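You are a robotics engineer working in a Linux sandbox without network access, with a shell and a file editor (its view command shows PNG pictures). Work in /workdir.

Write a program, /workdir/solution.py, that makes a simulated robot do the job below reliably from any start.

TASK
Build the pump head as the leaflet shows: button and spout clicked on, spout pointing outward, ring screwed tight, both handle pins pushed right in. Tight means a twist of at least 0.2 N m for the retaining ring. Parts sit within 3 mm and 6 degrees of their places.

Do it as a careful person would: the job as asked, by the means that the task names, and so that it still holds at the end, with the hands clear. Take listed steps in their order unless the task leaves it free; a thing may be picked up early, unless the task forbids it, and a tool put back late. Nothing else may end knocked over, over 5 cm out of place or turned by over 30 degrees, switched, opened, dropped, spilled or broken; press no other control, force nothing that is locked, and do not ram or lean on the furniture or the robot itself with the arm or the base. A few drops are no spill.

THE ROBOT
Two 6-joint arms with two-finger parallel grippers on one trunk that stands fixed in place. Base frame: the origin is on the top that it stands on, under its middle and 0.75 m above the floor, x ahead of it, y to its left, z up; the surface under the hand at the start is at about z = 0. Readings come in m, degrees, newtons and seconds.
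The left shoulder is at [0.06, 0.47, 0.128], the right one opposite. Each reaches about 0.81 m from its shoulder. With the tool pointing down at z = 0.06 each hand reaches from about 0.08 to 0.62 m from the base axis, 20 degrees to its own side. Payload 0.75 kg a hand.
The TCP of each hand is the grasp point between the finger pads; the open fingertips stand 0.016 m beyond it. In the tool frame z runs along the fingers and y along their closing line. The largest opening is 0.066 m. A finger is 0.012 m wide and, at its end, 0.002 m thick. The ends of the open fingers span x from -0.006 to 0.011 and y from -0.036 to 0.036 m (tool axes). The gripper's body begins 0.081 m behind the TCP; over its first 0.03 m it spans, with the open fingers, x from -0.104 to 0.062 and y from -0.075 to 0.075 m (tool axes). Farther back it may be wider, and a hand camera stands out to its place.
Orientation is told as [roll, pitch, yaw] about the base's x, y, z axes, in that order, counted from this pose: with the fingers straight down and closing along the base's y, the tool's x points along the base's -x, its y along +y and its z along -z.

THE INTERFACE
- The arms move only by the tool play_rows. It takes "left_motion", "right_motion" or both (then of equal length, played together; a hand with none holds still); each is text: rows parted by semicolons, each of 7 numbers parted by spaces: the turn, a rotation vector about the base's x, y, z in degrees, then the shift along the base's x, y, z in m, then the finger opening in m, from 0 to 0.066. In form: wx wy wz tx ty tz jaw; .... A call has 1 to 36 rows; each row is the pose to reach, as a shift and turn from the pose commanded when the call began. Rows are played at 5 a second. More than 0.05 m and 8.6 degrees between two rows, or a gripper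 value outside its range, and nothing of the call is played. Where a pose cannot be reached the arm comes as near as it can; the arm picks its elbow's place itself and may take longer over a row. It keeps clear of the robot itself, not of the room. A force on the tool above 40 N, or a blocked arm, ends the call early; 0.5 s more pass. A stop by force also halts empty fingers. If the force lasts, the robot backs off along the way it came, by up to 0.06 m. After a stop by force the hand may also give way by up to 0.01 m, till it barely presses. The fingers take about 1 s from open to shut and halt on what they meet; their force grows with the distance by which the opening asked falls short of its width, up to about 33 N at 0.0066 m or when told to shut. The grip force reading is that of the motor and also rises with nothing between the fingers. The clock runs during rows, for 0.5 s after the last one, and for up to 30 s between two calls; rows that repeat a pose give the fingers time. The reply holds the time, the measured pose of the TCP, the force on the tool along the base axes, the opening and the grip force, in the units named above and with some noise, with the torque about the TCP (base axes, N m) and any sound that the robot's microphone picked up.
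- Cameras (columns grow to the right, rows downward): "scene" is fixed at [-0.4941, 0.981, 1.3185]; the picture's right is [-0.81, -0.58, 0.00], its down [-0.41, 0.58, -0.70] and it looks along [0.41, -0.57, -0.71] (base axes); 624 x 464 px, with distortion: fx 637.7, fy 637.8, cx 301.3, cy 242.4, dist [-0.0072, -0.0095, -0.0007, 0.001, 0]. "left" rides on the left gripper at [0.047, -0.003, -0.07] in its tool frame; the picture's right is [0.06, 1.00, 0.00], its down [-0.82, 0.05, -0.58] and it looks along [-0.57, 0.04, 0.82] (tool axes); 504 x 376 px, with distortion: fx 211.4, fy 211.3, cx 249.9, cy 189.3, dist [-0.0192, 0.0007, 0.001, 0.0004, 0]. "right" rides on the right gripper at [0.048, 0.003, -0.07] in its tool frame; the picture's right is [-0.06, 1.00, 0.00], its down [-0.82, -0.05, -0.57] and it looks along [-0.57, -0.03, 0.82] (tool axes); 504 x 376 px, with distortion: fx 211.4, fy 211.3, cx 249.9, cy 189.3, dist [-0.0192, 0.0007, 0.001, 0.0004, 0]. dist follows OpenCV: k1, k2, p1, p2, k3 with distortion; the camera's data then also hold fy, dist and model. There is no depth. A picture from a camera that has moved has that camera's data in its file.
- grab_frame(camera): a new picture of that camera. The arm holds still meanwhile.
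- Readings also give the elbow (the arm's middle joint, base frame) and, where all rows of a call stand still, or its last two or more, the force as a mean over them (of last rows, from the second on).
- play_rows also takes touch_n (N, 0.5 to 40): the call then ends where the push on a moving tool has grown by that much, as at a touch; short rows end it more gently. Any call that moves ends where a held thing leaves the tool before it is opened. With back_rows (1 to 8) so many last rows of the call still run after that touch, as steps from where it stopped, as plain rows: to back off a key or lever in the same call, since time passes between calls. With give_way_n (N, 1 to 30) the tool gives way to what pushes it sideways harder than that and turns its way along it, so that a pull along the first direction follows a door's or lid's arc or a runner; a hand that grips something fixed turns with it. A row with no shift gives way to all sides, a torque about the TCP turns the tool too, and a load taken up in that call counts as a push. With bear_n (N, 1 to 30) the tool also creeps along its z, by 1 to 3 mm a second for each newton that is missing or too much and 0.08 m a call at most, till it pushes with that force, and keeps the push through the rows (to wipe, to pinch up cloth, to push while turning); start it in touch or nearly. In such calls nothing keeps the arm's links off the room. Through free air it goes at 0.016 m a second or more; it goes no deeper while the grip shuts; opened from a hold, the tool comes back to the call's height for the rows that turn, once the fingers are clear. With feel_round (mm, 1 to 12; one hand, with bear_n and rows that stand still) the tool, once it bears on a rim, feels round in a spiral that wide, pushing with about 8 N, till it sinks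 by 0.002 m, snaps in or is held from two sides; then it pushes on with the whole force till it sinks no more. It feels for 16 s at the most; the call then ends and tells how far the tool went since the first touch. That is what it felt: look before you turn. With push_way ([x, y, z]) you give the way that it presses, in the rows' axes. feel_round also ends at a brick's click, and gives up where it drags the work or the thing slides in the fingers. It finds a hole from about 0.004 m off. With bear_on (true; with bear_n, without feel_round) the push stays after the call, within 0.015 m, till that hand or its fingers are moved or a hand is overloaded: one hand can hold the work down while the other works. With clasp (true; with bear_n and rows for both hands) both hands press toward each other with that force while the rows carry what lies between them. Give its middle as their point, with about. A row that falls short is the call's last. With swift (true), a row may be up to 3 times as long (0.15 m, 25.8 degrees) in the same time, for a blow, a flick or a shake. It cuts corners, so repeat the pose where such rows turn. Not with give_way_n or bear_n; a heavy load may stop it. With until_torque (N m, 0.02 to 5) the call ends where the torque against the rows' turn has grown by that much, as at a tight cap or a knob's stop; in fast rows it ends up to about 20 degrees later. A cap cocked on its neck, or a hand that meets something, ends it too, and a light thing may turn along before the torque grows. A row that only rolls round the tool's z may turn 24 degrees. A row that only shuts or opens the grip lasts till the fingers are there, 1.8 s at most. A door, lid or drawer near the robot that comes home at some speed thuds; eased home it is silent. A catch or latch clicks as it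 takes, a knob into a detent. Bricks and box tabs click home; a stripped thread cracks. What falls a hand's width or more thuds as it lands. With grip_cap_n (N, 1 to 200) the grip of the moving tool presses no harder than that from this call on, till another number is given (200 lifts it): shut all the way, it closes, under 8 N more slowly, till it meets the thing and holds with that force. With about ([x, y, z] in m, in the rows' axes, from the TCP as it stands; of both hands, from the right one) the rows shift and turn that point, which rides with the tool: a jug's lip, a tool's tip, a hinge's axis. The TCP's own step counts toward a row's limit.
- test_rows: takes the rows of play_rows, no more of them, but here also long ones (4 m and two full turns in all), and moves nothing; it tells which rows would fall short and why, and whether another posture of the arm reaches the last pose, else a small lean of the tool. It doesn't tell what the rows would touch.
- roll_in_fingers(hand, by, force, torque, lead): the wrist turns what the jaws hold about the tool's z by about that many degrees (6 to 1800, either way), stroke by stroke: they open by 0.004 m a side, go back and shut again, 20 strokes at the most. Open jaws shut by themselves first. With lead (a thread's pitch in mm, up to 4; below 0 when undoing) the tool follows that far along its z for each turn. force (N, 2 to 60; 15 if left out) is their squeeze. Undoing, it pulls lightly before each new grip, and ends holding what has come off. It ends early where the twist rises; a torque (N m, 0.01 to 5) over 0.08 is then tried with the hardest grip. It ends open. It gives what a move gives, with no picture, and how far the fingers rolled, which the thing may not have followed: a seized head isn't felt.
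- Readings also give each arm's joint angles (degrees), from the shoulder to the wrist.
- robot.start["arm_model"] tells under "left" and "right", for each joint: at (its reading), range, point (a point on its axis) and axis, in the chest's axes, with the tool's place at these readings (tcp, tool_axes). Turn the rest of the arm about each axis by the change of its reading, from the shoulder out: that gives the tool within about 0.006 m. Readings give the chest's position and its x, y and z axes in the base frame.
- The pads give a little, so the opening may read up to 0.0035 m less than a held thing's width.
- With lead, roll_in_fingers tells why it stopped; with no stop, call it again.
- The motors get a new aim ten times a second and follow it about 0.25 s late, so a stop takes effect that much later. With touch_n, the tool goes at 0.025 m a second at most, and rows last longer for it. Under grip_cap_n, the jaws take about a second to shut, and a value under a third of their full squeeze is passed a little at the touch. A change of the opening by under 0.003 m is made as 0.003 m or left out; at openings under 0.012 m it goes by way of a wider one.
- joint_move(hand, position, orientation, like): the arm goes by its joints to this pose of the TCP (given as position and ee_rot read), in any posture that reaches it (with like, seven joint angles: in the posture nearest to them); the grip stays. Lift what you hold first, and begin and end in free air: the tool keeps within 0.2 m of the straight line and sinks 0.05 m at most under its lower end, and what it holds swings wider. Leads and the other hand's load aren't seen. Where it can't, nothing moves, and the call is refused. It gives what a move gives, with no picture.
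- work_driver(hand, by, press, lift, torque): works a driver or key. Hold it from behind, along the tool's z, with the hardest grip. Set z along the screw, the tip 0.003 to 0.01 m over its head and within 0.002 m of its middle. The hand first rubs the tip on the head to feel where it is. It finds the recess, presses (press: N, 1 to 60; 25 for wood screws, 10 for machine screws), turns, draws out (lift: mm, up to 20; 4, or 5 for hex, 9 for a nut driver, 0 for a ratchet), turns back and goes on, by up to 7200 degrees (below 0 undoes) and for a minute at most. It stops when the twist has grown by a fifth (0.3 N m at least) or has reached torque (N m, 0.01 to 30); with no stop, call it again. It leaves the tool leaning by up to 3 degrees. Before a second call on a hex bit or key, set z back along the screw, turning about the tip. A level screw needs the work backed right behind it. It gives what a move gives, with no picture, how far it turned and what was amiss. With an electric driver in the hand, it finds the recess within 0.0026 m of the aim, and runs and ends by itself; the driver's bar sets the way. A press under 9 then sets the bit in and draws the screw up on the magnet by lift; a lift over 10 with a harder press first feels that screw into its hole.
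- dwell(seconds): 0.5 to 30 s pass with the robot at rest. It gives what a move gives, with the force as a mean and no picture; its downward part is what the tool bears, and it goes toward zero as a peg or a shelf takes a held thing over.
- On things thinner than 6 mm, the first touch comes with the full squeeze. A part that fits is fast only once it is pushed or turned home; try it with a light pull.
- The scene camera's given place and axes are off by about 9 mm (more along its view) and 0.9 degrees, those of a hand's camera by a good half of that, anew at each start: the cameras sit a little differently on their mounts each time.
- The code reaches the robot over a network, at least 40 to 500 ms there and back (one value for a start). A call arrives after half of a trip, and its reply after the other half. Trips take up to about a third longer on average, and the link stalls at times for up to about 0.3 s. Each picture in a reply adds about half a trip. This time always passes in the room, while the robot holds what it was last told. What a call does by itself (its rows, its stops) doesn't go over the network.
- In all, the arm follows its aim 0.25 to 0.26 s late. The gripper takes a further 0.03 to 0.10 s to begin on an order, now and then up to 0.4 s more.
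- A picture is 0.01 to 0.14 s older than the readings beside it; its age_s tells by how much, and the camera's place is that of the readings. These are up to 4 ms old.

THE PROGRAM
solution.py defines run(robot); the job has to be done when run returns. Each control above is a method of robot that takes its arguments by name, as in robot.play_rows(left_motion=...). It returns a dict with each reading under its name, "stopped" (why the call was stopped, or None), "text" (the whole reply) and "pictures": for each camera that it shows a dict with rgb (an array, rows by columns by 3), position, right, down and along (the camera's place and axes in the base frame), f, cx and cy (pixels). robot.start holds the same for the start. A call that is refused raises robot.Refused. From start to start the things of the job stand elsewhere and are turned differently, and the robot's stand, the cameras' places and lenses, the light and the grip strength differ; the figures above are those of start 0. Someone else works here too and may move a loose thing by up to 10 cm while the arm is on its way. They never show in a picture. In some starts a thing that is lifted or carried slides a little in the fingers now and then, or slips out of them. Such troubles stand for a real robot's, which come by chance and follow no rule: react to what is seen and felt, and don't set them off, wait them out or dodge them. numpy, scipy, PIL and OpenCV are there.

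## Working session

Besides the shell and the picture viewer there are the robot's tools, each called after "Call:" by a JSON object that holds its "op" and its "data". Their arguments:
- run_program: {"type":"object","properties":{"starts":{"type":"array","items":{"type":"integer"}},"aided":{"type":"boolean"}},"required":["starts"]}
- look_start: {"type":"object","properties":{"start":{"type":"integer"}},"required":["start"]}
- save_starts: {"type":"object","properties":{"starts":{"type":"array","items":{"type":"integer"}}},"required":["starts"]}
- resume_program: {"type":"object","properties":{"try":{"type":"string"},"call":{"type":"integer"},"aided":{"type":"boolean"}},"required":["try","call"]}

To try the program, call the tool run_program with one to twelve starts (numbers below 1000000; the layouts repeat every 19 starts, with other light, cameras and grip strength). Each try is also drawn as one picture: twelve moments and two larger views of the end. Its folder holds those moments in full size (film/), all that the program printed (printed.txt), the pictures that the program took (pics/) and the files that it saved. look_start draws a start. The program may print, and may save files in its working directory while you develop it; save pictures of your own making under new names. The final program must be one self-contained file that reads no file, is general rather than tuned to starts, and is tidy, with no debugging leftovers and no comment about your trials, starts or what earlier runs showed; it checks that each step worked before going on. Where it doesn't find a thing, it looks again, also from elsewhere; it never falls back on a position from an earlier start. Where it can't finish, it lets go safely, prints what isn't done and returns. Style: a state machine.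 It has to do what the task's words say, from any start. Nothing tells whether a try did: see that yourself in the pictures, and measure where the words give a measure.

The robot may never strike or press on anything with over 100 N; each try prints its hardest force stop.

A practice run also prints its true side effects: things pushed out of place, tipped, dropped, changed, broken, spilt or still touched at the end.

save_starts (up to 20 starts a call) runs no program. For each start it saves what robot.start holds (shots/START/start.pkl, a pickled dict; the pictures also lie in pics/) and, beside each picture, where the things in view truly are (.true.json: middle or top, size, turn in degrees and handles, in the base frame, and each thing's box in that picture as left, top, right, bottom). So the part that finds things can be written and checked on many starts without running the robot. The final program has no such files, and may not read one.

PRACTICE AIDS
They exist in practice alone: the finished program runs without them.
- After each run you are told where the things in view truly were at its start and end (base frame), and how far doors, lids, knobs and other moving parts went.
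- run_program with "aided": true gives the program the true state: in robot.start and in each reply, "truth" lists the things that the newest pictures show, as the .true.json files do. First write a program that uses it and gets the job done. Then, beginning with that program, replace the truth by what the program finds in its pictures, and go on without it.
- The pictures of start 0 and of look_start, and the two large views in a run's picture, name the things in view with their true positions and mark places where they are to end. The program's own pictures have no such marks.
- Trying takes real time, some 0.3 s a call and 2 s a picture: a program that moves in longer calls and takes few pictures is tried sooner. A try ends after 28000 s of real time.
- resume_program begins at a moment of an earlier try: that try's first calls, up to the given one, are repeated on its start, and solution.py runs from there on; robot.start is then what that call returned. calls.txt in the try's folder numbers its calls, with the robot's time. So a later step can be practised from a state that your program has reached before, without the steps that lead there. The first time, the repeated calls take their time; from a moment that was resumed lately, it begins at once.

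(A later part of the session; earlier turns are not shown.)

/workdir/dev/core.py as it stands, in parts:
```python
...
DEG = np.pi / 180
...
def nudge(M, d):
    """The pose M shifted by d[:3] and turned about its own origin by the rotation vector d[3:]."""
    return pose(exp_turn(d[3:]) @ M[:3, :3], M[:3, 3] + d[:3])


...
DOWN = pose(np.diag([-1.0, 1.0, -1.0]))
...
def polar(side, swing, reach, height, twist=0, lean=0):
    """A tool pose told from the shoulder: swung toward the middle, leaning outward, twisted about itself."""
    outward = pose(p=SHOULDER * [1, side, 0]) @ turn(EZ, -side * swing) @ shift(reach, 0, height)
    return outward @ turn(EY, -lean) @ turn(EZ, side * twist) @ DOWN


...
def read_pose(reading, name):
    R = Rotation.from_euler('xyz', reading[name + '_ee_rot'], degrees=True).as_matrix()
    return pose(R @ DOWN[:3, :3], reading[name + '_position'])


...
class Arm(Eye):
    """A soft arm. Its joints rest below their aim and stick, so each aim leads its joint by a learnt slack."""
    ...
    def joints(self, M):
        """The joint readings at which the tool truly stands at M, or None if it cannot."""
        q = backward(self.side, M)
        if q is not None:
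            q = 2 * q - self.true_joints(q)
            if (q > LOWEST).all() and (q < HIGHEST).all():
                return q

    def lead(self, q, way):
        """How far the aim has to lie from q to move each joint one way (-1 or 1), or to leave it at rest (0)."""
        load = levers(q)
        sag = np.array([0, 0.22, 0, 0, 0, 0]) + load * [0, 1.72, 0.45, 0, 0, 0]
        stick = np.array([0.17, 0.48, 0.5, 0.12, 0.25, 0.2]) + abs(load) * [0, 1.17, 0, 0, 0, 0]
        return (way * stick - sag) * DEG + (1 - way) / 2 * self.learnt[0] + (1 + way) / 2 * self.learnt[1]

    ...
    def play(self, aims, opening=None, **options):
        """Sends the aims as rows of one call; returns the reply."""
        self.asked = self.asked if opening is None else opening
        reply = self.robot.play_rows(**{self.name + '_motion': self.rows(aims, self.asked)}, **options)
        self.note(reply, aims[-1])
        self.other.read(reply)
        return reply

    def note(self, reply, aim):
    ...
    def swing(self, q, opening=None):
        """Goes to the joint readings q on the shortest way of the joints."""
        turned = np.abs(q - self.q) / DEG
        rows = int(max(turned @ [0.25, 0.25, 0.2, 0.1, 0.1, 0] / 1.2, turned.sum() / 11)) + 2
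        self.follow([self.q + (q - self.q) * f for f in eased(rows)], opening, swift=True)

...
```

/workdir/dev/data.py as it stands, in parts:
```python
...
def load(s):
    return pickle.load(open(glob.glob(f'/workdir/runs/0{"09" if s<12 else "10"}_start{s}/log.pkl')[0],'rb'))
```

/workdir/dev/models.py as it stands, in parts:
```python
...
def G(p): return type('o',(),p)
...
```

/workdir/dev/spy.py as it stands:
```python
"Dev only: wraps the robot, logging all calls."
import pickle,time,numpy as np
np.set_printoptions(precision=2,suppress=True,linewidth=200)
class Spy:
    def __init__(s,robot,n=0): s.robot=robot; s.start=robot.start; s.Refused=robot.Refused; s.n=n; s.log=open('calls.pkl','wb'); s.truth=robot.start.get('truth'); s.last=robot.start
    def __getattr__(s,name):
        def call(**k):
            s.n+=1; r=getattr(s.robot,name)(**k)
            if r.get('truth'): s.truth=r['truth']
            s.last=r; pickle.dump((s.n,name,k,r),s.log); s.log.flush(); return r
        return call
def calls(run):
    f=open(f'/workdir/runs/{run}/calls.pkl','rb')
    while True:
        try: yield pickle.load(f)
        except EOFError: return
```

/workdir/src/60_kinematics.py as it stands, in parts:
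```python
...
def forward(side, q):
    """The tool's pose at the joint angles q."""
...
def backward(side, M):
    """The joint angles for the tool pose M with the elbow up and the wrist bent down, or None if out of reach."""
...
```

```bash
cd /workdir/dev && cat > k3.py <<'E'
from lay import *; from spy import calls
rows=[]
for s in (2,4,8):
    q=None
    for n,name,k,r in calls(f'014_start{s}'):
        q1=backward(-1,read_pose(r,'right'))
        if 'right_motion' in k and q is not None and n<115:
            R=np.array([[float(x) for x in l.split()] for l in k['right_motion'].split(';')])
            if len(R)==5 and not k.get('swift'):
                M=forward(-1,q); Q=np.array([backward(-1,nudge(M,np.r_[x[3:6],x[:3]*DEG]))-q for x in R])/DEG
                rows.append((s,n,Q[1]-Q[0],(q1-q)/DEG,Q[0],Q[4]-Q[3]))
        q=q1
for s,n,w,g,a,b in rows[:45]: print(n,w,g,a)
W=np.array([r[2] for r in rows]); G=np.array([r[3] for r in rows])
for j in range(6):
    m=np.abs(W[:,j])>0.015; print(j+1,m.sum(),'moved: err sd %.3f'%np.std((G-W)[m,j]),'mean along %.3f'%np.mean(((G-W)*np.sign(W))[m,j]),'unmoved sd %.3f'%np.std(G[~m,j]) if (~m).any() else '')
E
python3 k3.py
```

```text
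9 [ 0.01  0.22  1.01 -0.03 -1.48 -0.  ] [-0.07  1.09  1.98  0.09 -3.   -0.  ] [ 0.03  1.5   0.43 -0.05 -0.28 -0.03]
10 [ 0.08 -0.62  0.02 -0.16  0.17  0.  ] [-0.   -0.1   0.06 -0.12  0.2  -0.26] [ 0.1  -0.25 -0.08  0.03  0.22 -0.04]
11 [ 0.07 -0.02 -0.53 -0.02  0.7   0.25] [ 0.07  0.06 -0.65 -0.09  0.54  0.1 ] [ 0.14  0.38 -0.44 -0.11  0.27 -0.05]
12 [ 0.01 -0.08  0.    0.06  0.32  0.15] [-0.22 -0.03 -0.01  0.31  0.5  -0.32] [ 0.09 -1.   -0.05  0.08  0.18  0.13]
13 [ 0.22 -0.    0.09 -0.23 -0.3   0.46] [ 0.08 -0.05  0.1  -0.26 -0.22  0.67] [-0.03  0.05  0.46  0.14 -0.13  0.01]
14 [ 0.01 -0.   -0.    0.23 -0.08 -0.42] [-0.01  0.03 -0.01  0.15 -0.04 -0.46] [-0.1  -0.05  0.    0.02 -0.21 -0.15]
18 [-0.24  0.56  0.94  0.27 -1.36 -0.26] [-0.31  1.18  1.93 -0.07 -2.93 -0.26] [ 0.25  0.84  0.49 -0.5  -0.55  0.27]
19 [-0.    0.   -0.    0.33  0.18 -0.  ] [ 0.14 -0.09  0.08 -0.02  0.02  0.25] [ 0.18  0.09  0.02 -0.57 -0.    0.5 ]
20 [-0.    0.    0.    0.12  0.05 -0.  ] [ 0.07 -0.01  0.01 -0.11 -0.04  0.12] [ 0.14 -0.09  0.08 -0.07  0.16  0.27]
21 [-0.    0.    0.    0.11  0.08  0.  ] [ 0.2   0.01  0.03 -0.15 -0.07  0.67] [ 0.07 -0.    0.01  0.08  0.23  0.21]
22 [-0.58 -0.    0.    0.88  0.08 -1.32] [-0.35  0.09  0.02  0.83 -0.04 -0.7 ] [-0.04  0.02  0.03  0.14  0.24  0.35]
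23 [-0.24 -0.01 -0.24  0.07  0.5  -0.63] [-0.15 -0.08 -0.04 -0.01  0.43 -0.16] [-0.15  0.08 -0.35  0.29  0.29  0.07]
24 [ 0.01 -0.   -0.   -0.07 -0.26 -0.31] [ 0.29 -0.01 -0.01 -0.3  -0.32 -0.18] [ 0.07 -0.08  0.15 -0.44 -0.45 -0.15]
25 [-0.    0.    0.   -0.23  0.08  0.34] [ 0.23  0.    0.04 -0.58  0.1   0.76] [ 0.28 -0.   -0.01 -0.44  0.35  0.67]
28 [-0.06  0.5   0.99  0.03 -1.48 -0.03] [-0.02  1.08  1.69  0.11 -2.76 -0.07] [-0.21  0.9   0.44  0.11 -0.45 -0.36]
29 [-0.    0.    0.   -0.21  0.31  0.15] [ 0.05 -0.01 -0.01 -0.28  0.69  0.35] [ 0.09  0.12 -0.32 -0.13  0.57  0.46]
30 [ 0.   -0.   -0.   -0.02 -0.35 -0.11] [ 0.17 -0.04  0.02 -0.12 -0.42 -0.07] [ 0.06 -0.01 -0.01 -0.17  0.01 -0.24]
31 [-0.    0.   -0.   -0.16  0.02  0.24] [ 0.29  0.04 -0.04 -0.38  0.05  0.45] [ 0.16 -0.04  0.03 -0.26  0.19  0.44]
32 [-0.62 -0.    0.    0.74  0.02 -0.78] [-0.5  -0.02 -0.01  0.61  0.01 -0.76] [-0.04  0.04 -0.04 -0.05  0.24 -0.19]
35 [ 0.05  0.37  1.17 -0.13 -1.55  0.18] [ 0.35  0.93  1.99 -0.01 -2.69  0.35] [ 0.27  1.07  0.18  0.12 -0.18  0.  ]
36 [-0.    0.    0.   -0.64  0.18  0.41] [-0.03 -0.12  0.04 -0.19  0.4   0.26] [ 0.23  0.22 -0.38  0.12  0.66  0.33]
37 [ 0.   -0.   -0.   -0.41 -0.27  0.1 ] [ 0.07  0.01 -0.02 -0.28 -0.2   0.28] [-0.04 -0.12  0.04  0.09 -0.02  0.28]
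38 [ 0.   -0.    0.   -0.25 -0.06 -0.05] [-0.02  0.11 -0.13 -0.12 -0.02 -0.28] [ 0.08  0.   -0.02 -0.22 -0.15 -0.19]
39 [-0.26  0.01  0.26  0.34 -0.28 -0.27] [-0.45 -0.02  0.19  0.47 -0.29 -0.54] [-0.4   0.13  0.37  0.42 -0.2  -0.42]
40 [-0.    0.    0.    0.18  0.14 -0.05] [ 0.01 -0.07  0.05  0.59 -0.06 -0.23] [-0.13 -0.02 -0.05  0.38  0.2  -0.38]
41 [-0.    0.    0.   -0.43  0.13  0.22] [ 0.16 -0.03 -0.02 -0.6   0.13  0.3 ] [ 0.01 -0.06  0.06  0.11  0.13 -0.  ]
42 [-0.    0.    0.   -0.09  0.03  0.17] [ 0.06  0.02 -0.06 -0.1   0.09  0.1 ] [ 0.16 -0.03 -0.01 -0.24  0.27  0.17]
43 [-0.    0.   -0.   -0.08  0.04  0.17] [-0.06 -0.03 -0.03  0.1   0.01 -0.1 ] [ 0.06  0.02 -0.06 -0.13  0.3   0.08]
47 [-0.13  0.39  0.99  0.19 -1.22 -0.01] [-0.24  0.6   2.19  0.15 -2.63 -0.05] [-0.07  0.94  0.59 -0.21 -0.37 -0.13]
48 [-0.    0.    0.    0.2   0.06  0.02] [-0.02 -0.07  0.12  0.04 -0.14 -0.02] [ 0.01 -0.09  0.06 -0.05  0.13  0.19]
49 [-0.    0.   -0.    0.2   0.07  0.02] [ 0.05 -0.02  0.02 -0.03  0.01  0.35] [-0.02 -0.06  0.12  0.13  0.18  0.17]
50 [ 0.   -0.    0.    0.1   0.04 -0.25] [ 0.05  0.03 -0.1   0.18  0.24 -0.49] [ 0.04 -0.02  0.02  0.14  0.29  0.09]
51 [-0.    0.   -0.   -0.19 -0.07  0.31] [ 0.17 -0.01 -0.07 -0.35 -0.17  0.24] [ 0.05  0.03 -0.1  -0.23 -0.14 -0.1 ]
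52 [-0.26  0.01  0.22  0.39 -0.11 -0.09] [-0.26 -0.07  0.56  0.32 -0.46 -0.02] [-0.15  0.01  0.45  0.12 -0.31 -0.12]
53 [ 0.   -0.   -0.    0.06 -0.07 -0.05] [ 0.06  0.02 -0.2   0.04  0.09 -0.05] [ 0.   -0.07  0.22  0.2  -0.38 -0.06]
54 [-0.    0.    0.   -0.13  0.1   0.09] [ 0.01 -0.05  0.03 -0.22  0.25  0.05] [ 0.05  0.01 -0.19 -0.26  0.3   0.09]
55 [-0.   -0.   -0.    0.06 -0.18  0.06] [ 0.1   0.02 -0.39 -0.01  0.15  0.01] [ 0.01 -0.05  0.04  0.17 -0.04  0.06]
58 [ 0.01  0.46  0.82 -0.04 -1.07 -0.07] [ 0.14  0.43  2.12 -0.22 -2.58 -0.02] [ 0.08  0.87  0.84 -0.18 -0.69  0.05]
59 [-0.12  0.01  0.26  0.15 -0.42 -0.13] [-0.06  0.04  0.52  0.15 -0.58 -0.09] [-0.2  -0.39  0.91  0.09 -0.67  0.02]
60 [-0.06 -0.01 -0.29  0.01  0.23 -0.04] [-0.05 -0.1  -0.22  0.02 -0.04 -0.15] [-0.29  0.03 -0.31  0.13  0.13 -0.1 ]
61 [-0.    0.    0.   -0.04  0.17  0.12] [ 0.05 -0.02 -0.03 -0.06  0.13  0.07] [ 0.01 -0.1   0.07 -0.24  0.12  0.03]
62 [-0.    0.    0.   -0.11  0.08  0.15] [ 0.01  0.01 -0.05 -0.    0.04  0.01] [ 0.05 -0.02 -0.02 -0.26  0.3   0.08]
63 [-0.    0.    0.   -0.13  0.1   0.15] [ 0.11  0.05 -0.16 -0.41  0.45  0.58] [ 0.01  0.01 -0.04 -0.2   0.32  0.07]
64 [-0.18  0.    0.23  0.44 -0.47 -0.56] [-0.13 -0.09  0.41  0.4  -0.67 -0.4 ] [-0.24  0.08  0.34  0.01  0.01  0.27]
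67 [-0.13  0.29  1.17 -0.01 -1.51  0.01] [-0.51  0.53  2.04  0.22 -2.66 -0.1 ] [-0.11  1.27 -0.    0.    0.29 -0.02]
1 79 moved: err sd 0.127 mean along 0.031 unmoved sd 0.087
2 48 moved: err sd 0.249 mean along 0.176 unmoved sd 0.044
3 87 moved: err sd 0.631 mean along 0.564 unmoved sd 0.087
4 213 moved: err sd 0.178 mean along -0.003 unmoved sd 0.077
5 215 moved: err sd 0.565 mean along 0.265 unmoved sd 0.105
6 199 moved: err sd 0.189 mean along 0.013 unmoved sd 0.218
```

```bash
cd /workdir && cat > solution.py <<'E'
import sys,time; sys.path.insert(0,'/workdir/dev')
from core import *
from spy import *
def run(robot):
    robot=Spy(robot); L,R=Arm(robot,'left'),Arm(robot,'right'); L.other,R.other=R,L
    for a in (L,R): a.swing(a.joints(polar(a.side,5,240,240)))
    rng=np.random.default_rng(1); out={}
    a=R; M=polar(a.side,60,490,130,20,5); q0=a.joints(M); a.swing(q0)
    e=np.eye(6)*DEG
    def jm(q):
        T=forward(a.side,q); r=robot.joint_move(hand=a.name,position=T[:3,3].tolist(),orientation=Rotation.from_matrix(T[:3,:3]@DOWN[:3,:3]).as_euler('xyz',degrees=True).tolist(),like=np.insert(q/DEG,2,0).tolist()); a.note(r,q)
    jm(q0+a.lead(q0,0)); c0=a.aim.copy()
    for name in ('null','direct','long','dither2','dither6','jm','same'):
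        out[name]=[]
        for i in range(16):
            # absolute aims that reverse j1, j4, j5, j6 each time, by more than their slack
            s=(-1)**i; d=s*(e[0]*(0.3+0.3*rng.random())+e[3]*(0.3+0.4*rng.random())+e[4]*(0.5+0.4*rng.random())+e[5]*(0.4+0.4*rng.random()))
            if name=='same': d=s*(e[0]*0.45+e[3]*0.5+e[4]*0.7+e[5]*0.6)
            c=c0+d
            if name=='null': c=a.aim; a.play([c]*3)
            if name in('direct','same'): a.play([c]*2)
            if name=='long': a.play([c]*8)
            if name=='dither2': a.play([c+0.4*e[1],c-0.4*e[1],c+0.4*e[1],c])
            if name=='dither6': a.play([c-s*6*e[5],c-s*3*e[5],c,c])
            if name=='jm': jm(c)
            out[name].append((s,(c-c0)/DEG,(a.q-c)/DEG))
        jm(c0)
    pickle.dump(out,open('out.pkl','wb'))
E
cat > dev/k4.py <<'E'
from lay import *; import sys,glob
for f in sorted(glob.glob(f'../runs/{sys.argv[1]}_start*/out.pkl')):
    out=pickle.load(open(f,'rb')); print(f)
    for k,o in out.items():
        s=np.array([x[0] for x in o]); E=np.array([x[2] for x in o]); A=np.c_[np.ones(len(s)),s]; c=np.linalg.lstsq(A[1:],E[1:],rcond=None)[0]
        print('%-8s'%k,'mean',c[0],'lag',-c[1],'sd',(E-A@c)[1:].std(0))
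for k in sys.argv[2:]: print(k); print(np.array([np.r_[x[1],x[2]] for x in out[k]]))
E
```

```text
(no output)
```

Call:
{"op": "run_program", "data": {"starts": [2,4], "aided": true}}

```text
start 2: the program ran to its end; ended at 174 s after 129 calls; force stops 0; side effects: none; picture: runs/015_start2/film.png
truly, at the start (base frame, m): pump housing middle [0.272, 0.025, 0.027], turned 107.0 degrees; air valve middle [0.453, -0.009, 0.017], turned 157.0 degrees; pump spring middle [0.405, -0.001, 0.017], turned -123.0 degrees; pump bellows middle [0.451, -0.103, 0.023], turned -85.0 degrees; carrying handle middle [0.326, -0.176, 0.008], turned -87.0 degrees; handle pin middle [0.366, 0.246, 0.016], turned 93.0 degrees; handle pin middle [0.366, 0.171, 0.016], turned 93.0 degrees; pump button middle [0.125, -0.08, 0.009], turned 162.0 degrees; retaining ring middle [0.301, -0.355, 0.01], turned 133.0 degrees; pouring spout middle [0.316, 0.365, 0.007], turned -5.0 degrees; leaflet middle [0.611, 0.04, 0.133], turned -90.0 degrees
truly, at the end (base frame, m): pump housing middle [0.272, 0.025, 0.027], turned 107.0 degrees; air valve middle [0.453, -0.009, 0.017], turned 157.0 degrees; pump spring middle [0.405, -0.001, 0.017], turned -123.0 degrees; pump bellows middle [0.451, -0.103, 0.023], turned -85.0 degrees; carrying handle middle [0.326, -0.176, 0.008], turned -87.0 degrees; handle pin middle [0.366, 0.246, 0.016], turned 93.0 degrees; handle pin middle [0.366, 0.171, 0.016], turned 93.0 degrees; pump button middle [0.125, -0.08, 0.009], turned 162.0 degrees; retaining ring middle [0.301, -0.355, 0.01], turned 133.0 degrees; pouring spout middle [0.316, 0.365, 0.007], turned -5.0 degrees; bezel ring middle [0.369, 0.59, 0.006],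 turned -90.0 degrees; leaflet middle [0.611, 0.04, 0.133], turned -90.0 degrees; bezel ring middle [0.369, 0.675, 0.006], turned -90.0 degrees

start 4: the program ran to its end; ended at 199 s after 129 calls; force stops 0; side effects: none; picture: runs/015_start4/film.png
truly, at the start (base frame, m): pump housing middle [0.251, 0.019, 0.027], turned -162.0 degrees; air valve middle [0.448, 0.151, 0.017], turned 93.0 degrees; pump spring middle [0.443, 0.255, 0.017], turned -100.0 degrees; pump bellows middle [0.189, -0.279, 0.023], turned 105.0 degrees; carrying handle middle [0.376, -0.186, 0.008], turned 180.0 degrees; handle pin middle [0.366, 0.246, 0.016], turned 93.0 degrees; handle pin middle [0.366, 0.171, 0.016], turned 93.0 degrees; pump button middle [0.148, -0.152, 0.009], turned 45.0 degrees; retaining ring middle [0.289, -0.298, 0.01], turned 61.0 degrees; pouring spout middle [0.224, 0.321, 0.007], turned 3.0 degrees; leaflet middle [0.607, -0.027, 0.133], turned -93.0 degrees
truly, at the end (base frame, m): pump housing middle [0.251, 0.019, 0.027], turned -162.0 degrees; air valve middle [0.448, 0.151, 0.017], turned 93.0 degrees; pump spring middle [0.443, 0.255, 0.017], turned -100.0 degrees; pump bellows middle [0.189, -0.279, 0.023], turned 105.0 degrees; carrying handle middle [0.376, -0.186, 0.008], turned 180.0 degrees; handle pin middle [0.366, 0.246, 0.016], turned 93.0 degrees; handle pin middle [0.366, 0.171, 0.016], turned 93.0 degrees; pump button middle [0.148, -0.152, 0.009], turned 45.0 degrees; retaining ring middle [0.289, -0.298, 0.01], turned 61.0 degrees; pouring spout middle [0.224, 0.321, 0.007], turned 3.0 degrees; bezel ring middle [0.369, 0.59, 0.006], turned -90.0 degrees; push button middle [0.274, 0.636,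 0.008], turned -90.0 degrees; leaflet middle [0.607, -0.027, 0.133], turned -93.0 degrees; bezel ring middle [0.369, 0.675, 0.006], turned -90.0 degrees
```

```bash
cd /workdir/dev && python3 k4.py 015 same null
```

```text
../runs/015_start2/out.pkl
null     mean [ 0.    1.62  0.5  -0.07 -0.05  0.06] lag [-0. -0.  0.  0. -0. -0.] sd [0.01 0.1  0.07 0.02 0.08 0.02]
direct   mean [ 0.02  1.37  0.27 -0.05  0.22  0.06] lag [ 0.12  0.01 -0.02  0.16  0.38  0.12] sd [0.07 0.03 0.08 0.09 0.16 0.19]
long     mean [-0.02  1.24  0.23 -0.02  0.04 -0.  ] lag [ 0.11  0.01 -0.02  0.12  0.24  0.11] sd [0.07 0.05 0.07 0.11 0.13 0.12]
dither2  mean [-0.01  1.16  0.39  0.   -0.02 -0.  ] lag [ 0.09  0.03 -0.04  0.07  0.07  0.07] sd [0.06 0.03 0.08 0.12 0.13 0.12]
dither6  mean [-0.01  1.1   0.35 -0.    0.01 -0.02] lag [ 0.09 -0.    0.01  0.07  0.1   0.21] sd [0.05 0.03 0.09 0.07 0.13 0.16]
jm       mean [ 0.02  1.08  0.34 -0.09  0.06  0.03] lag [ 0.15  0.01 -0.03  0.17  0.33  0.23] sd [0.05 0.04 0.06 0.09 0.19 0.18]
same     mean [ 0.03  1.03  0.42 -0.03 -0.04  0.06] lag [ 0.13  0.02 -0.04  0.14  0.29  0.28] sd [0.09 0.02 0.07 0.12 0.19 0.15]
../runs/015_start4/out.pkl
null     mean [-0.02  1.67  0.47 -0.03 -0.16  0.02] lag [ 0.   -0.01  0.01 -0.01 -0.01  0.  ] sd [0.03 0.1  0.05 0.03 0.06 0.03]
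direct   mean [ 0.01  1.38  0.37  0.03  0.01 -0.01] lag [ 0.11 -0.    0.    0.17  0.28  0.17] sd [0.09 0.05 0.12 0.09 0.27 0.14]
long     mean [ 0.02  1.17  0.52 -0.02 -0.15  0.04] lag [ 0.1   0.01 -0.01  0.16  0.26  0.14] sd [0.1  0.05 0.07 0.15 0.13 0.16]
dither2  mean [-0.03  1.09  0.42  0.02 -0.01 -0.02] lag [ 0.07  0.01 -0.02  0.1   0.1   0.08] sd [0.07 0.02 0.05 0.09 0.13 0.15]
dither6  mean [-0.01  1.06  0.33  0.01  0.06 -0.08] lag [0.08 0.   0.02 0.08 0.02 0.25] sd [0.06 0.03 0.09 0.08 0.17 0.14]
jm       mean [-0.03  1.06  0.32  0.03  0.04 -0.1 ] lag [ 0.17  0.01 -0.02  0.15  0.39  0.34] sd [0.06 0.02 0.05 0.12 0.16 0.13]
same     mean [-0.05  1.05  0.38  0.01  0.11 -0.09] lag [ 0.14  0.01 -0.02  0.15  0.35  0.36] sd [0.08 0.03 0.11 0.12 0.18 0.15]
same
[[ 0.45  0.    0.    0.5   0.7   0.6  -0.05  1.02  0.48 -0.29 -0.59 -0.33]
 [-0.45  0.    0.   -0.5  -0.7  -0.6   0.09  1.04  0.42  0.17  0.1   0.33]
 [ 0.45  0.    0.    0.5   0.7   0.6  -0.32  1.06  0.43  0.06 -0.27 -0.57]
 [-0.45  0.    0.   -0.5  -0.7  -0.6   0.03  1.09  0.38  0.17  0.09  0.26]
 [ 0.45  0.    0.    0.5   0.7   0.6  -0.19  1.07  0.42 -0.33 -0.13 -0.45]
 [-0.45  0.    0.   -0.5  -0.7  -0.6  -0.01  1.07  0.42  0.22  0.48  0.22]
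 [ 0.45  0.    0.    0.5   0.7   0.6  -0.2   1.1   0.36 -0.2  -0.37 -0.49]
 [-0.45  0.    0.   -0.5  -0.7  -0.6   0.27  1.06  0.49 -0.09  0.52  0.48]
 [ 0.45  0.    0.    0.5   0.7   0.6  -0.18  1.07  0.4  -0.01 -0.44 -0.51]
 [-0.45  0.    0.   -0.5  -0.7  -0.6   0.19  1.06  0.4   0.11  0.55  0.35]
 [ 0.45  0.    0.    0.5   0.7   0.6  -0.15  1.02  0.46 -0.23 -0.16 -0.52]
 [-0.45  0.    0.   -0.5  -0.7  -0.6  -0.    1.06  0.43  0.26  0.58  0.12]
 [ 0.45  0.    0.    0.5   0.7   0.6  -0.19  0.97  0.49 -0.09 -0.09 -0.59]
 [-0.45  0.    0.   -0.5  -0.7  -0.6   0.05  1.06  0.2   0.29  0.59  0.17]
 [ 0.45  0.    0.    0.5   0.7   0.6  -0.12  1.02  0.2  -0.19 -0.25 -0.02]
 [-0.45  0.    0.   -0.5  -0.7  -0.6   0.14  1.07  0.12  0.08  0.72  0.3 ]]
null
[[ 0.    0.    0.    0.    0.    0.    0.02  1.85  0.43 -0.1  -0.12 -0.02]
 [ 0.    0.    0.    0.    0.    0.   -0.02  1.8   0.48 -0.01 -0.16  0.02]
 [ 0.    0.    0.    0.    0.    0.   -0.02  1.8   0.47 -0.01 -0.14  0.02]
 [ 0.    0.    0.    0.    0.    0.   -0.    1.79  0.4  -0.01 -0.07  0.04]
 [ 0.    0.    0.    0.    0.    0.   -0.    1.79  0.39 -0.01 -0.05  0.04]
 [ 0.    0.    0.    0.    0.    0.    0.01  1.72  0.47 -0.04 -0.16  0.06]
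 [ 0.    0.    0.    0.    0.    0.   -0.01  1.7   0.45 -0.04 -0.13  0.04]
 [ 0.    0.    0.    0.    0.    0.   -0.    1.68  0.51 -0.04 -0.16  0.04]
 [ 0.    0.    0.    0.    0.    0.   -0.    1.67  0.48 -0.04 -0.13  0.04]
 [ 0.    0.    0.    0.    0.    0.    0.01  1.6   0.57 -0.08 -0.23  0.06]
 [ 0.    0.    0.    0.    0.    0.    0.01  1.59  0.55 -0.08 -0.21  0.06]
 [ 0.    0.    0.    0.    0.    0.   -0.02  1.64  0.42 -0.08 -0.13  0.03]
 [ 0.    0.    0.    0.    0.    0.   -0.07  1.62  0.42  0.02 -0.14 -0.05]
 [ 0.    0.    0.    0.    0.    0.   -0.06  1.55  0.51 -0.01 -0.26 -0.03]
 [ 0.    0.    0.    0.    0.    0.   -0.06  1.55  0.48 -0.01 -0.22 -0.03]
 [ 0.    0.    0.    0.    0.    0.   -0.04  1.5   0.52 -0.01 -0.21 -0.01]]
```

```bash
cd /workdir && ls && ls src dev && wc -l src/*.py && cat build.py
```

```text
build.py
dev
pics
runs
shots
show_all.py
solution.py
src
start0
v
dev:
__pycache__
ba
cal.py
core.py
cover.py
crops.py
cu.py
data.py
dims.pkl
dims.py
fing0.py
fing1.py
fric.npy
fric.py
fric0.py
fric2.py
fric3.py
fric4.py
fric5.py
hand.py
hous.pkl
hous1.py
hous2.py
k1.py
k2.py
k3.py
k4.py
kin.py
lay.py
m1.py
m2.py
models.py
mont.py
rob.py
spy.py
t1.py
t2.py
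t3.py
t4.py
t5.py
t6.py
t7.py
tray0.py
vis.py

src:
00_head.py
10_poses.py
20_mesh.py
30_models.py
40_views.py
50_fit.py
60_kinematics.py
65_eye.py
70_arm.py
   14 src/00_head.py
   68 src/10_poses.py
   84 src/20_mesh.py
   60 src/30_models.py
  147 src/40_views.py
  131 src/50_fit.py
   62 src/60_kinematics.py
  114 src/65_eye.py
  130 src/70_arm.py
  810 total
import glob,sys
def text(upto='99'): return '\n\n\n'.join(open(f).read().strip('\n') for f in sorted(glob.glob('/workdir/src/*.py')) if f.split('/')[-1][:2]<=upto)+'\n'
if __name__=='__main__':
    open('/workdir/dev/core.py','w').write(text())
    if 'final' in sys.argv: open('/workdir/solution.py','w').write(text())
```

```bash
cd /workdir && cat src/00_head.py src/10_poses.py src/20_mesh.py src/30_models.py
```

```text
"""Builds the pump head with two soft arms, guided by their hand cameras.

Poses are 4 x 4 matrices in the base frame, in metres. Models and offsets are written in millimetres.
"""
import itertools

import cv2
import numpy as np
from scipy.spatial.transform import Rotation

MM = 0.001
DEG = np.pi / 180
EX, EY, EZ = np.eye(3)
UNITS = np.repeat([MM, DEG], 3)
# ---------------------------------------------------------------------------------------------- poses

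def unit(v):
    return v / np.maximum(np.linalg.norm(v, axis=-1, keepdims=True), 1e-12)


def exp_turn(v):
    return cv2.Rodrigues(np.array(v, float))[0]


def log_turn(R):
    v = np.array([R[2, 1] - R[1, 2], R[0, 2] - R[2, 0], R[1, 0] - R[0, 1]]) / 2
    sin, cos = np.sqrt(v @ v), (R[0, 0] + R[1, 1] + R[2, 2] - 1) / 2
    if cos < -0.99:
        return Rotation.from_matrix(R).as_rotvec()
    return v * (np.arctan2(sin, cos) / sin if sin > 1e-12 else 1)


def pose(R=np.eye(3), p=(0, 0, 0)):
    M = np.eye(4)
    M[:3, :3], M[:3, 3] = R, p
    return M


def shift(x=0.0, y=0.0, z=0.0):
    """A shift given in millimetres."""
    return pose(p=(x * MM, y * MM, z * MM))


def turn(axis, degrees):
    return pose(exp_turn(axis * degrees * DEG))


def inverse(M):
    return pose(M[:3, :3].T, -M[:3, :3].T @ M[:3, 3])


def apply(M, points):
    return np.asarray(points) @ M[:3, :3].T + M[:3, 3]


def nudge(M, d):
    """The pose M shifted by d[:3] and turned about its own origin by the rotation vector d[3:]."""
    return pose(exp_turn(d[3:]) @ M[:3, :3], M[:3, 3] + d[:3])


def gap(A, B):
    """The nudge that takes pose B to pose A."""
    return np.concatenate([A[:3, 3] - B[:3, 3], log_turn(A[:3, :3] @ B[:3, :3].T)])


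def heading(v):
    return np.arctan2(v[1], v[0]) / DEG


def angle(a, b):
    return np.arccos(np.clip(unit(a) @ unit(b), -1, 1)) / DEG


def distance(A, B):
    """How far apart the origins of two poses are, in millimetres."""
    return np.linalg.norm(A[:3, 3] - B[:3, 3]) / MM


def grid(*spans):
    """All points of a regular grid about the origin; each span is (reach, step)."""
    axes = [np.arange(-int(reach / step), int(reach / step) + 1) * step for reach, step in spans]
    return np.stack(np.meshgrid(*axes, indexing='ij'), -1).reshape(-1, len(spans))
# --------------------------------------------------------------------------------------------- meshes

def skin(loops):
    """A closed mesh (corners, triangles) over a stack of loops."""
    loops = np.asarray(loops, float)
    m, n = loops.shape[:2]
    i, j = np.meshgrid(np.arange(m - 1), np.arange(n), indexing='ij')
    a, b, k = (i * n + j).ravel(), (i * n + (j + 1) % n).ravel(), np.arange(1, n - 1)
    faces = [np.c_[a, b, b + n], np.c_[a, b + n, a + n], np.c_[0 * k, k + 1, k], np.c_[0 * k, k, k + 1] + (m - 1) * n]
    return loops.reshape(-1, 3), np.vstack(faces)


def circle(radius, n):
    a = np.arange(n) * 2 * np.pi / n
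    return np.c_[np.cos(a), np.sin(a), 0 * a] * radius * (1 + (np.pi / n) ** 2 / 3)


def lathe(profile, n=24, at=(0, 0, 0), about=np.eye(4)):
    """A solid of revolution; the profile lists (radius, height) from the bottom round the outside."""
    corners, faces = skin([circle(r, n) + [0, 0, z] for r, z in profile])
    return corners @ about[:3, :3].T + at, faces


def hoop(profile, n=32):
    corners, faces = lathe(profile + profile[:1], n)
    return corners[:-n], faces[:-2 * (n - 2)] % (len(corners) - n)


def box(x0, x1, y0, y1, z0, z1):
    (x0, x1), (y0, y1) = sorted((x0, x1)), sorted((y0, y1))
    return skin([[(x0, y0, z), (x1, y0, z), (x1, y1, z), (x0, y1, z)] for z in (z0, z1)])


def sweep(path, section, side):
    """A section carried along a path, with its second axis kept along side."""
    path = np.asarray(path, float)
    d = unit(np.diff(path, axis=0))
    along = unit(np.vstack([d[:1], d[:-1] + d[1:], d[-1:]]))
    across = np.cross(side, along) / np.sum(along * np.vstack([d, d[-1:]]), 1)[:, None]
    return skin([p + np.outer(section[:, 0], a) + np.outer(section[:, 1], side) for p, a in zip(path, across)])


def arc(centre, radius, start, end, n):
    a = np.linspace(start, end, n) * DEG
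    return np.c_[np.cos(a), np.sin(a)] * radius + centre


class Shape:
    """Painted meshes with their convex edges and with points strewn over their surface."""

    def __init__(self, **painted):
        pieces = [(PAINTS.index(paint), V, F) for paint, meshes in painted.items() for V, F in meshes]
        starts = np.cumsum([0] + [len(V) for _, V, _ in pieces])
        self.corners = np.vstack([V for _, V, _ in pieces]) * MM
        self.faces = np.vstack([F + start for (_, _, F), start in zip(pieces, starts)])
        self.paint = np.concatenate([np.full(len(F), paint) for paint, _, F in pieces])
        a, b, c = self.corners[self.faces].transpose(1, 0, 2)
        cross = np.cross(b - a, c - a)
        self.normals = unit(cross)
        self.centre = (self.corners.min(0) + self.corners.max(0)) / 2
        self.radius = np.linalg.norm(self.corners - self.centre, axis=1).max()

        edges = np.stack([self.faces, np.roll(self.faces, -1, 1)], 2).reshape(-1, 2)
        order = np.lexsort((edges[:, 0] < edges[:, 1], edges.max(1), edges.min(1)))
        edges, sides = edges[order][1::2], (order // 3).reshape(-1, 2)[:, ::-1]
        n1, n2 = self.normals[sides[:, 0]], self.normals[sides[:, 1]]
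        cos = np.sum(n1 * n2, 1)
        convex = np.sum(np.cross(n1, n2) * (self.corners[edges[:, 1]] - self.corners[edges[:, 0]]), 1) > 0
        keep = convex & (cos < 0.9999)
        self.edges, self.sides, self.sharp = edges[keep], sides[keep], cos[keep] < 0.5

        area = np.cumsum(np.linalg.norm(cross, axis=1))
        self.dot_face = np.searchsorted(area, (np.arange(400) + 0.5) * area[-1] / 400)
        u, v = (np.arange(400)[:, None] * [0.7548777, 0.5698403] % 1).T
        weights = np.c_[1 - np.sqrt(u), np.sqrt(u) * (1 - v), np.sqrt(u) * v]
        self.dots = np.einsum('ij,ijk->ik', weights, self.corners[self.faces[self.dot_face]])

    def triangles(self, M):
        return apply(M, self.corners)[self.faces]

    def on_edges(self, edge, t):
        """Points at the fractions t of the given edges, and the edges' directions."""
        a, b = self.corners[self.edges[edge, 0]], self.corners[self.edges[edge, 1]]
        return a + t[:, None] * (b - a), unit(b - a)
# --------------------------------------------------------------------------------------------- models

PAINTS = ['black', 'slate', 'grey', 'white', 'steel', 'red', 'orange', 'yellow', 'green']


def finger(side):
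    """A finger in the tool's frame when the grip is shut."""
    loops = []
    for z, bulge in ((-80, 0), (-60, 5), (-53, 7), (-47, 6), (-41, 3.2), (-37, 0), (16, 0)):
        d = 16 - z
        far, near, outer = -1.9 - 0.36 * min(d, 72), 7.9 + 0.2 * min(d, 72) + bulge, 2 + 0.43 * min(d, 60)
        loop = np.array([(far, 0.1 * d, z), (near, 0.12 * d, z), (near, outer, z), (far, outer, z)])
        loops.append((loop * [1, side, 1])[::side])
    return Shape(black=[skin(loops)])


FINGERS = {side: finger(side) for side in (1, -1)}


def housing():
    body = lathe([(56, 0), (56, 25.5), (55.5, 26), (40.2, 26), (40.2, 44.1), (39.6, 44.7), (26.8, 44.7), (26.8, 54),
                  (24.5, 54), (24.5, 16), (7, 16), (7, 19), (3.2, 19), (3.2, 5)], 40)
    socket = lathe([(11.6, 16), (11.6, 30.1), (5.1, 30.1), (5.1, 18)], 20, (64.3, 0, 0))
    pieces = [body, socket, box(50, 74.8, -10, 10, 10.4, 17), box(-74.4, -50, -15.1, 15.1, 9, 25.7)]
    for s in (1, -1):
        pieces += [box(-9.1, 9.1, 36 * s, 41 * s, 25, 44.1), box(10.2, 14.7, 42 * s, 51.5 * s, 25, 35.5)]
    return Shape(black=pieces)


def handle():
    path = np.vstack([(9.7, 47.7), arc((-45.6, 23.4), 24.3, 90, 180, 7),
                      arc((-45.6, -23.4), 24.3, 180, 270, 7), (9.7, -47.7)])
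    section = np.array([(-6.3, 0), (6.3, 0), (6.3, 14.4), (-6.3, 14.4)])
    holes = [lathe([(2.6, 41.35), (2.6, 54.05)], 12, (0, 0, 7.8), turn(EX, 90 * s)) for s in (1, -1)]
    return Shape(slate=[sweep(np.c_[path, np.zeros(len(path))], section, EZ)] + holes)


def spout():
    path = np.vstack([(0, 26.8), arc((32.5, 15), 11.8, 90, 19, 6), (46.9, 9.4)])
    hub = lathe([(4.7, 0), (4.7, 11.2), (8.4, 11.2), (8.4, 31.5), (7.3, 34), (4.9, 35)], 16)
    return Shape(black=[hub], steel=[sweep(np.insert(path, 1, 0, 1), circle(4.3, 12), EY)])


def tray():
    posts = [lathe([(7, 7), (7, 21.2), (3, 21.2), (3, 9)], 16, (-35.1, -75.1, 0)),
             lathe([(8.8, 7), (8.8, 17)], 16, (-35.1, -10, 0)),
             lathe([(11, 7), (11, 21.5), (5.1, 21.5), (5.1, 9)], 20, (-12, 65, 0)), box(-42, -31.7, 59, 71, 7, 29.7)]
    posts += [box(36 + 2.5 * s, 36 + 7.5 * s, y - 2, y + 2, 7, 18) for y in (-66, -51, 9, 24) for s in (1, -1)]
    return Shape(grey=[box(-70, 70, -110, 110, 0, 8)], white=posts)


SHAPES = {
    'housing': housing(), 'handle': handle(), 'spout': spout(), 'tray': tray(),
    'valve': Shape(orange=[lathe([(2.6, 0), (2.6, 13), (8.2, 13), (8.2, 14.6), (4.9, 14.6), (4.9, 34)], 16)]),
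    'spring': Shape(steel=[hoop([(11.5, 0), (11.5, 34), (10.1, 34), (10.1, 0)], 20)]),
    'bellows': Shape(white=[lathe([(23.9, 0), (23.9, 37.7), (5.5, 37.7), (5.5, 46)], 32)]),
    'button': Shape(red=[lathe([(23.9, 0), (23.9, 1.5), (20.9, 1.5), (19.6, 18)], 32)]),
    'ring': Shape(grey=[hoop([(29.9, 0), (29.9, 18.6), (29.5, 19), (21, 19), (21, 17.4), (28, 17.4), (28, 0)])]),
    'pin': Shape(steel=[lathe([(1.5, 0), (2.2, 1.5), (2.2, 25)], 12)], yellow=[lathe([(6.3, 24), (6.3, 35)], 16)]),
}
```

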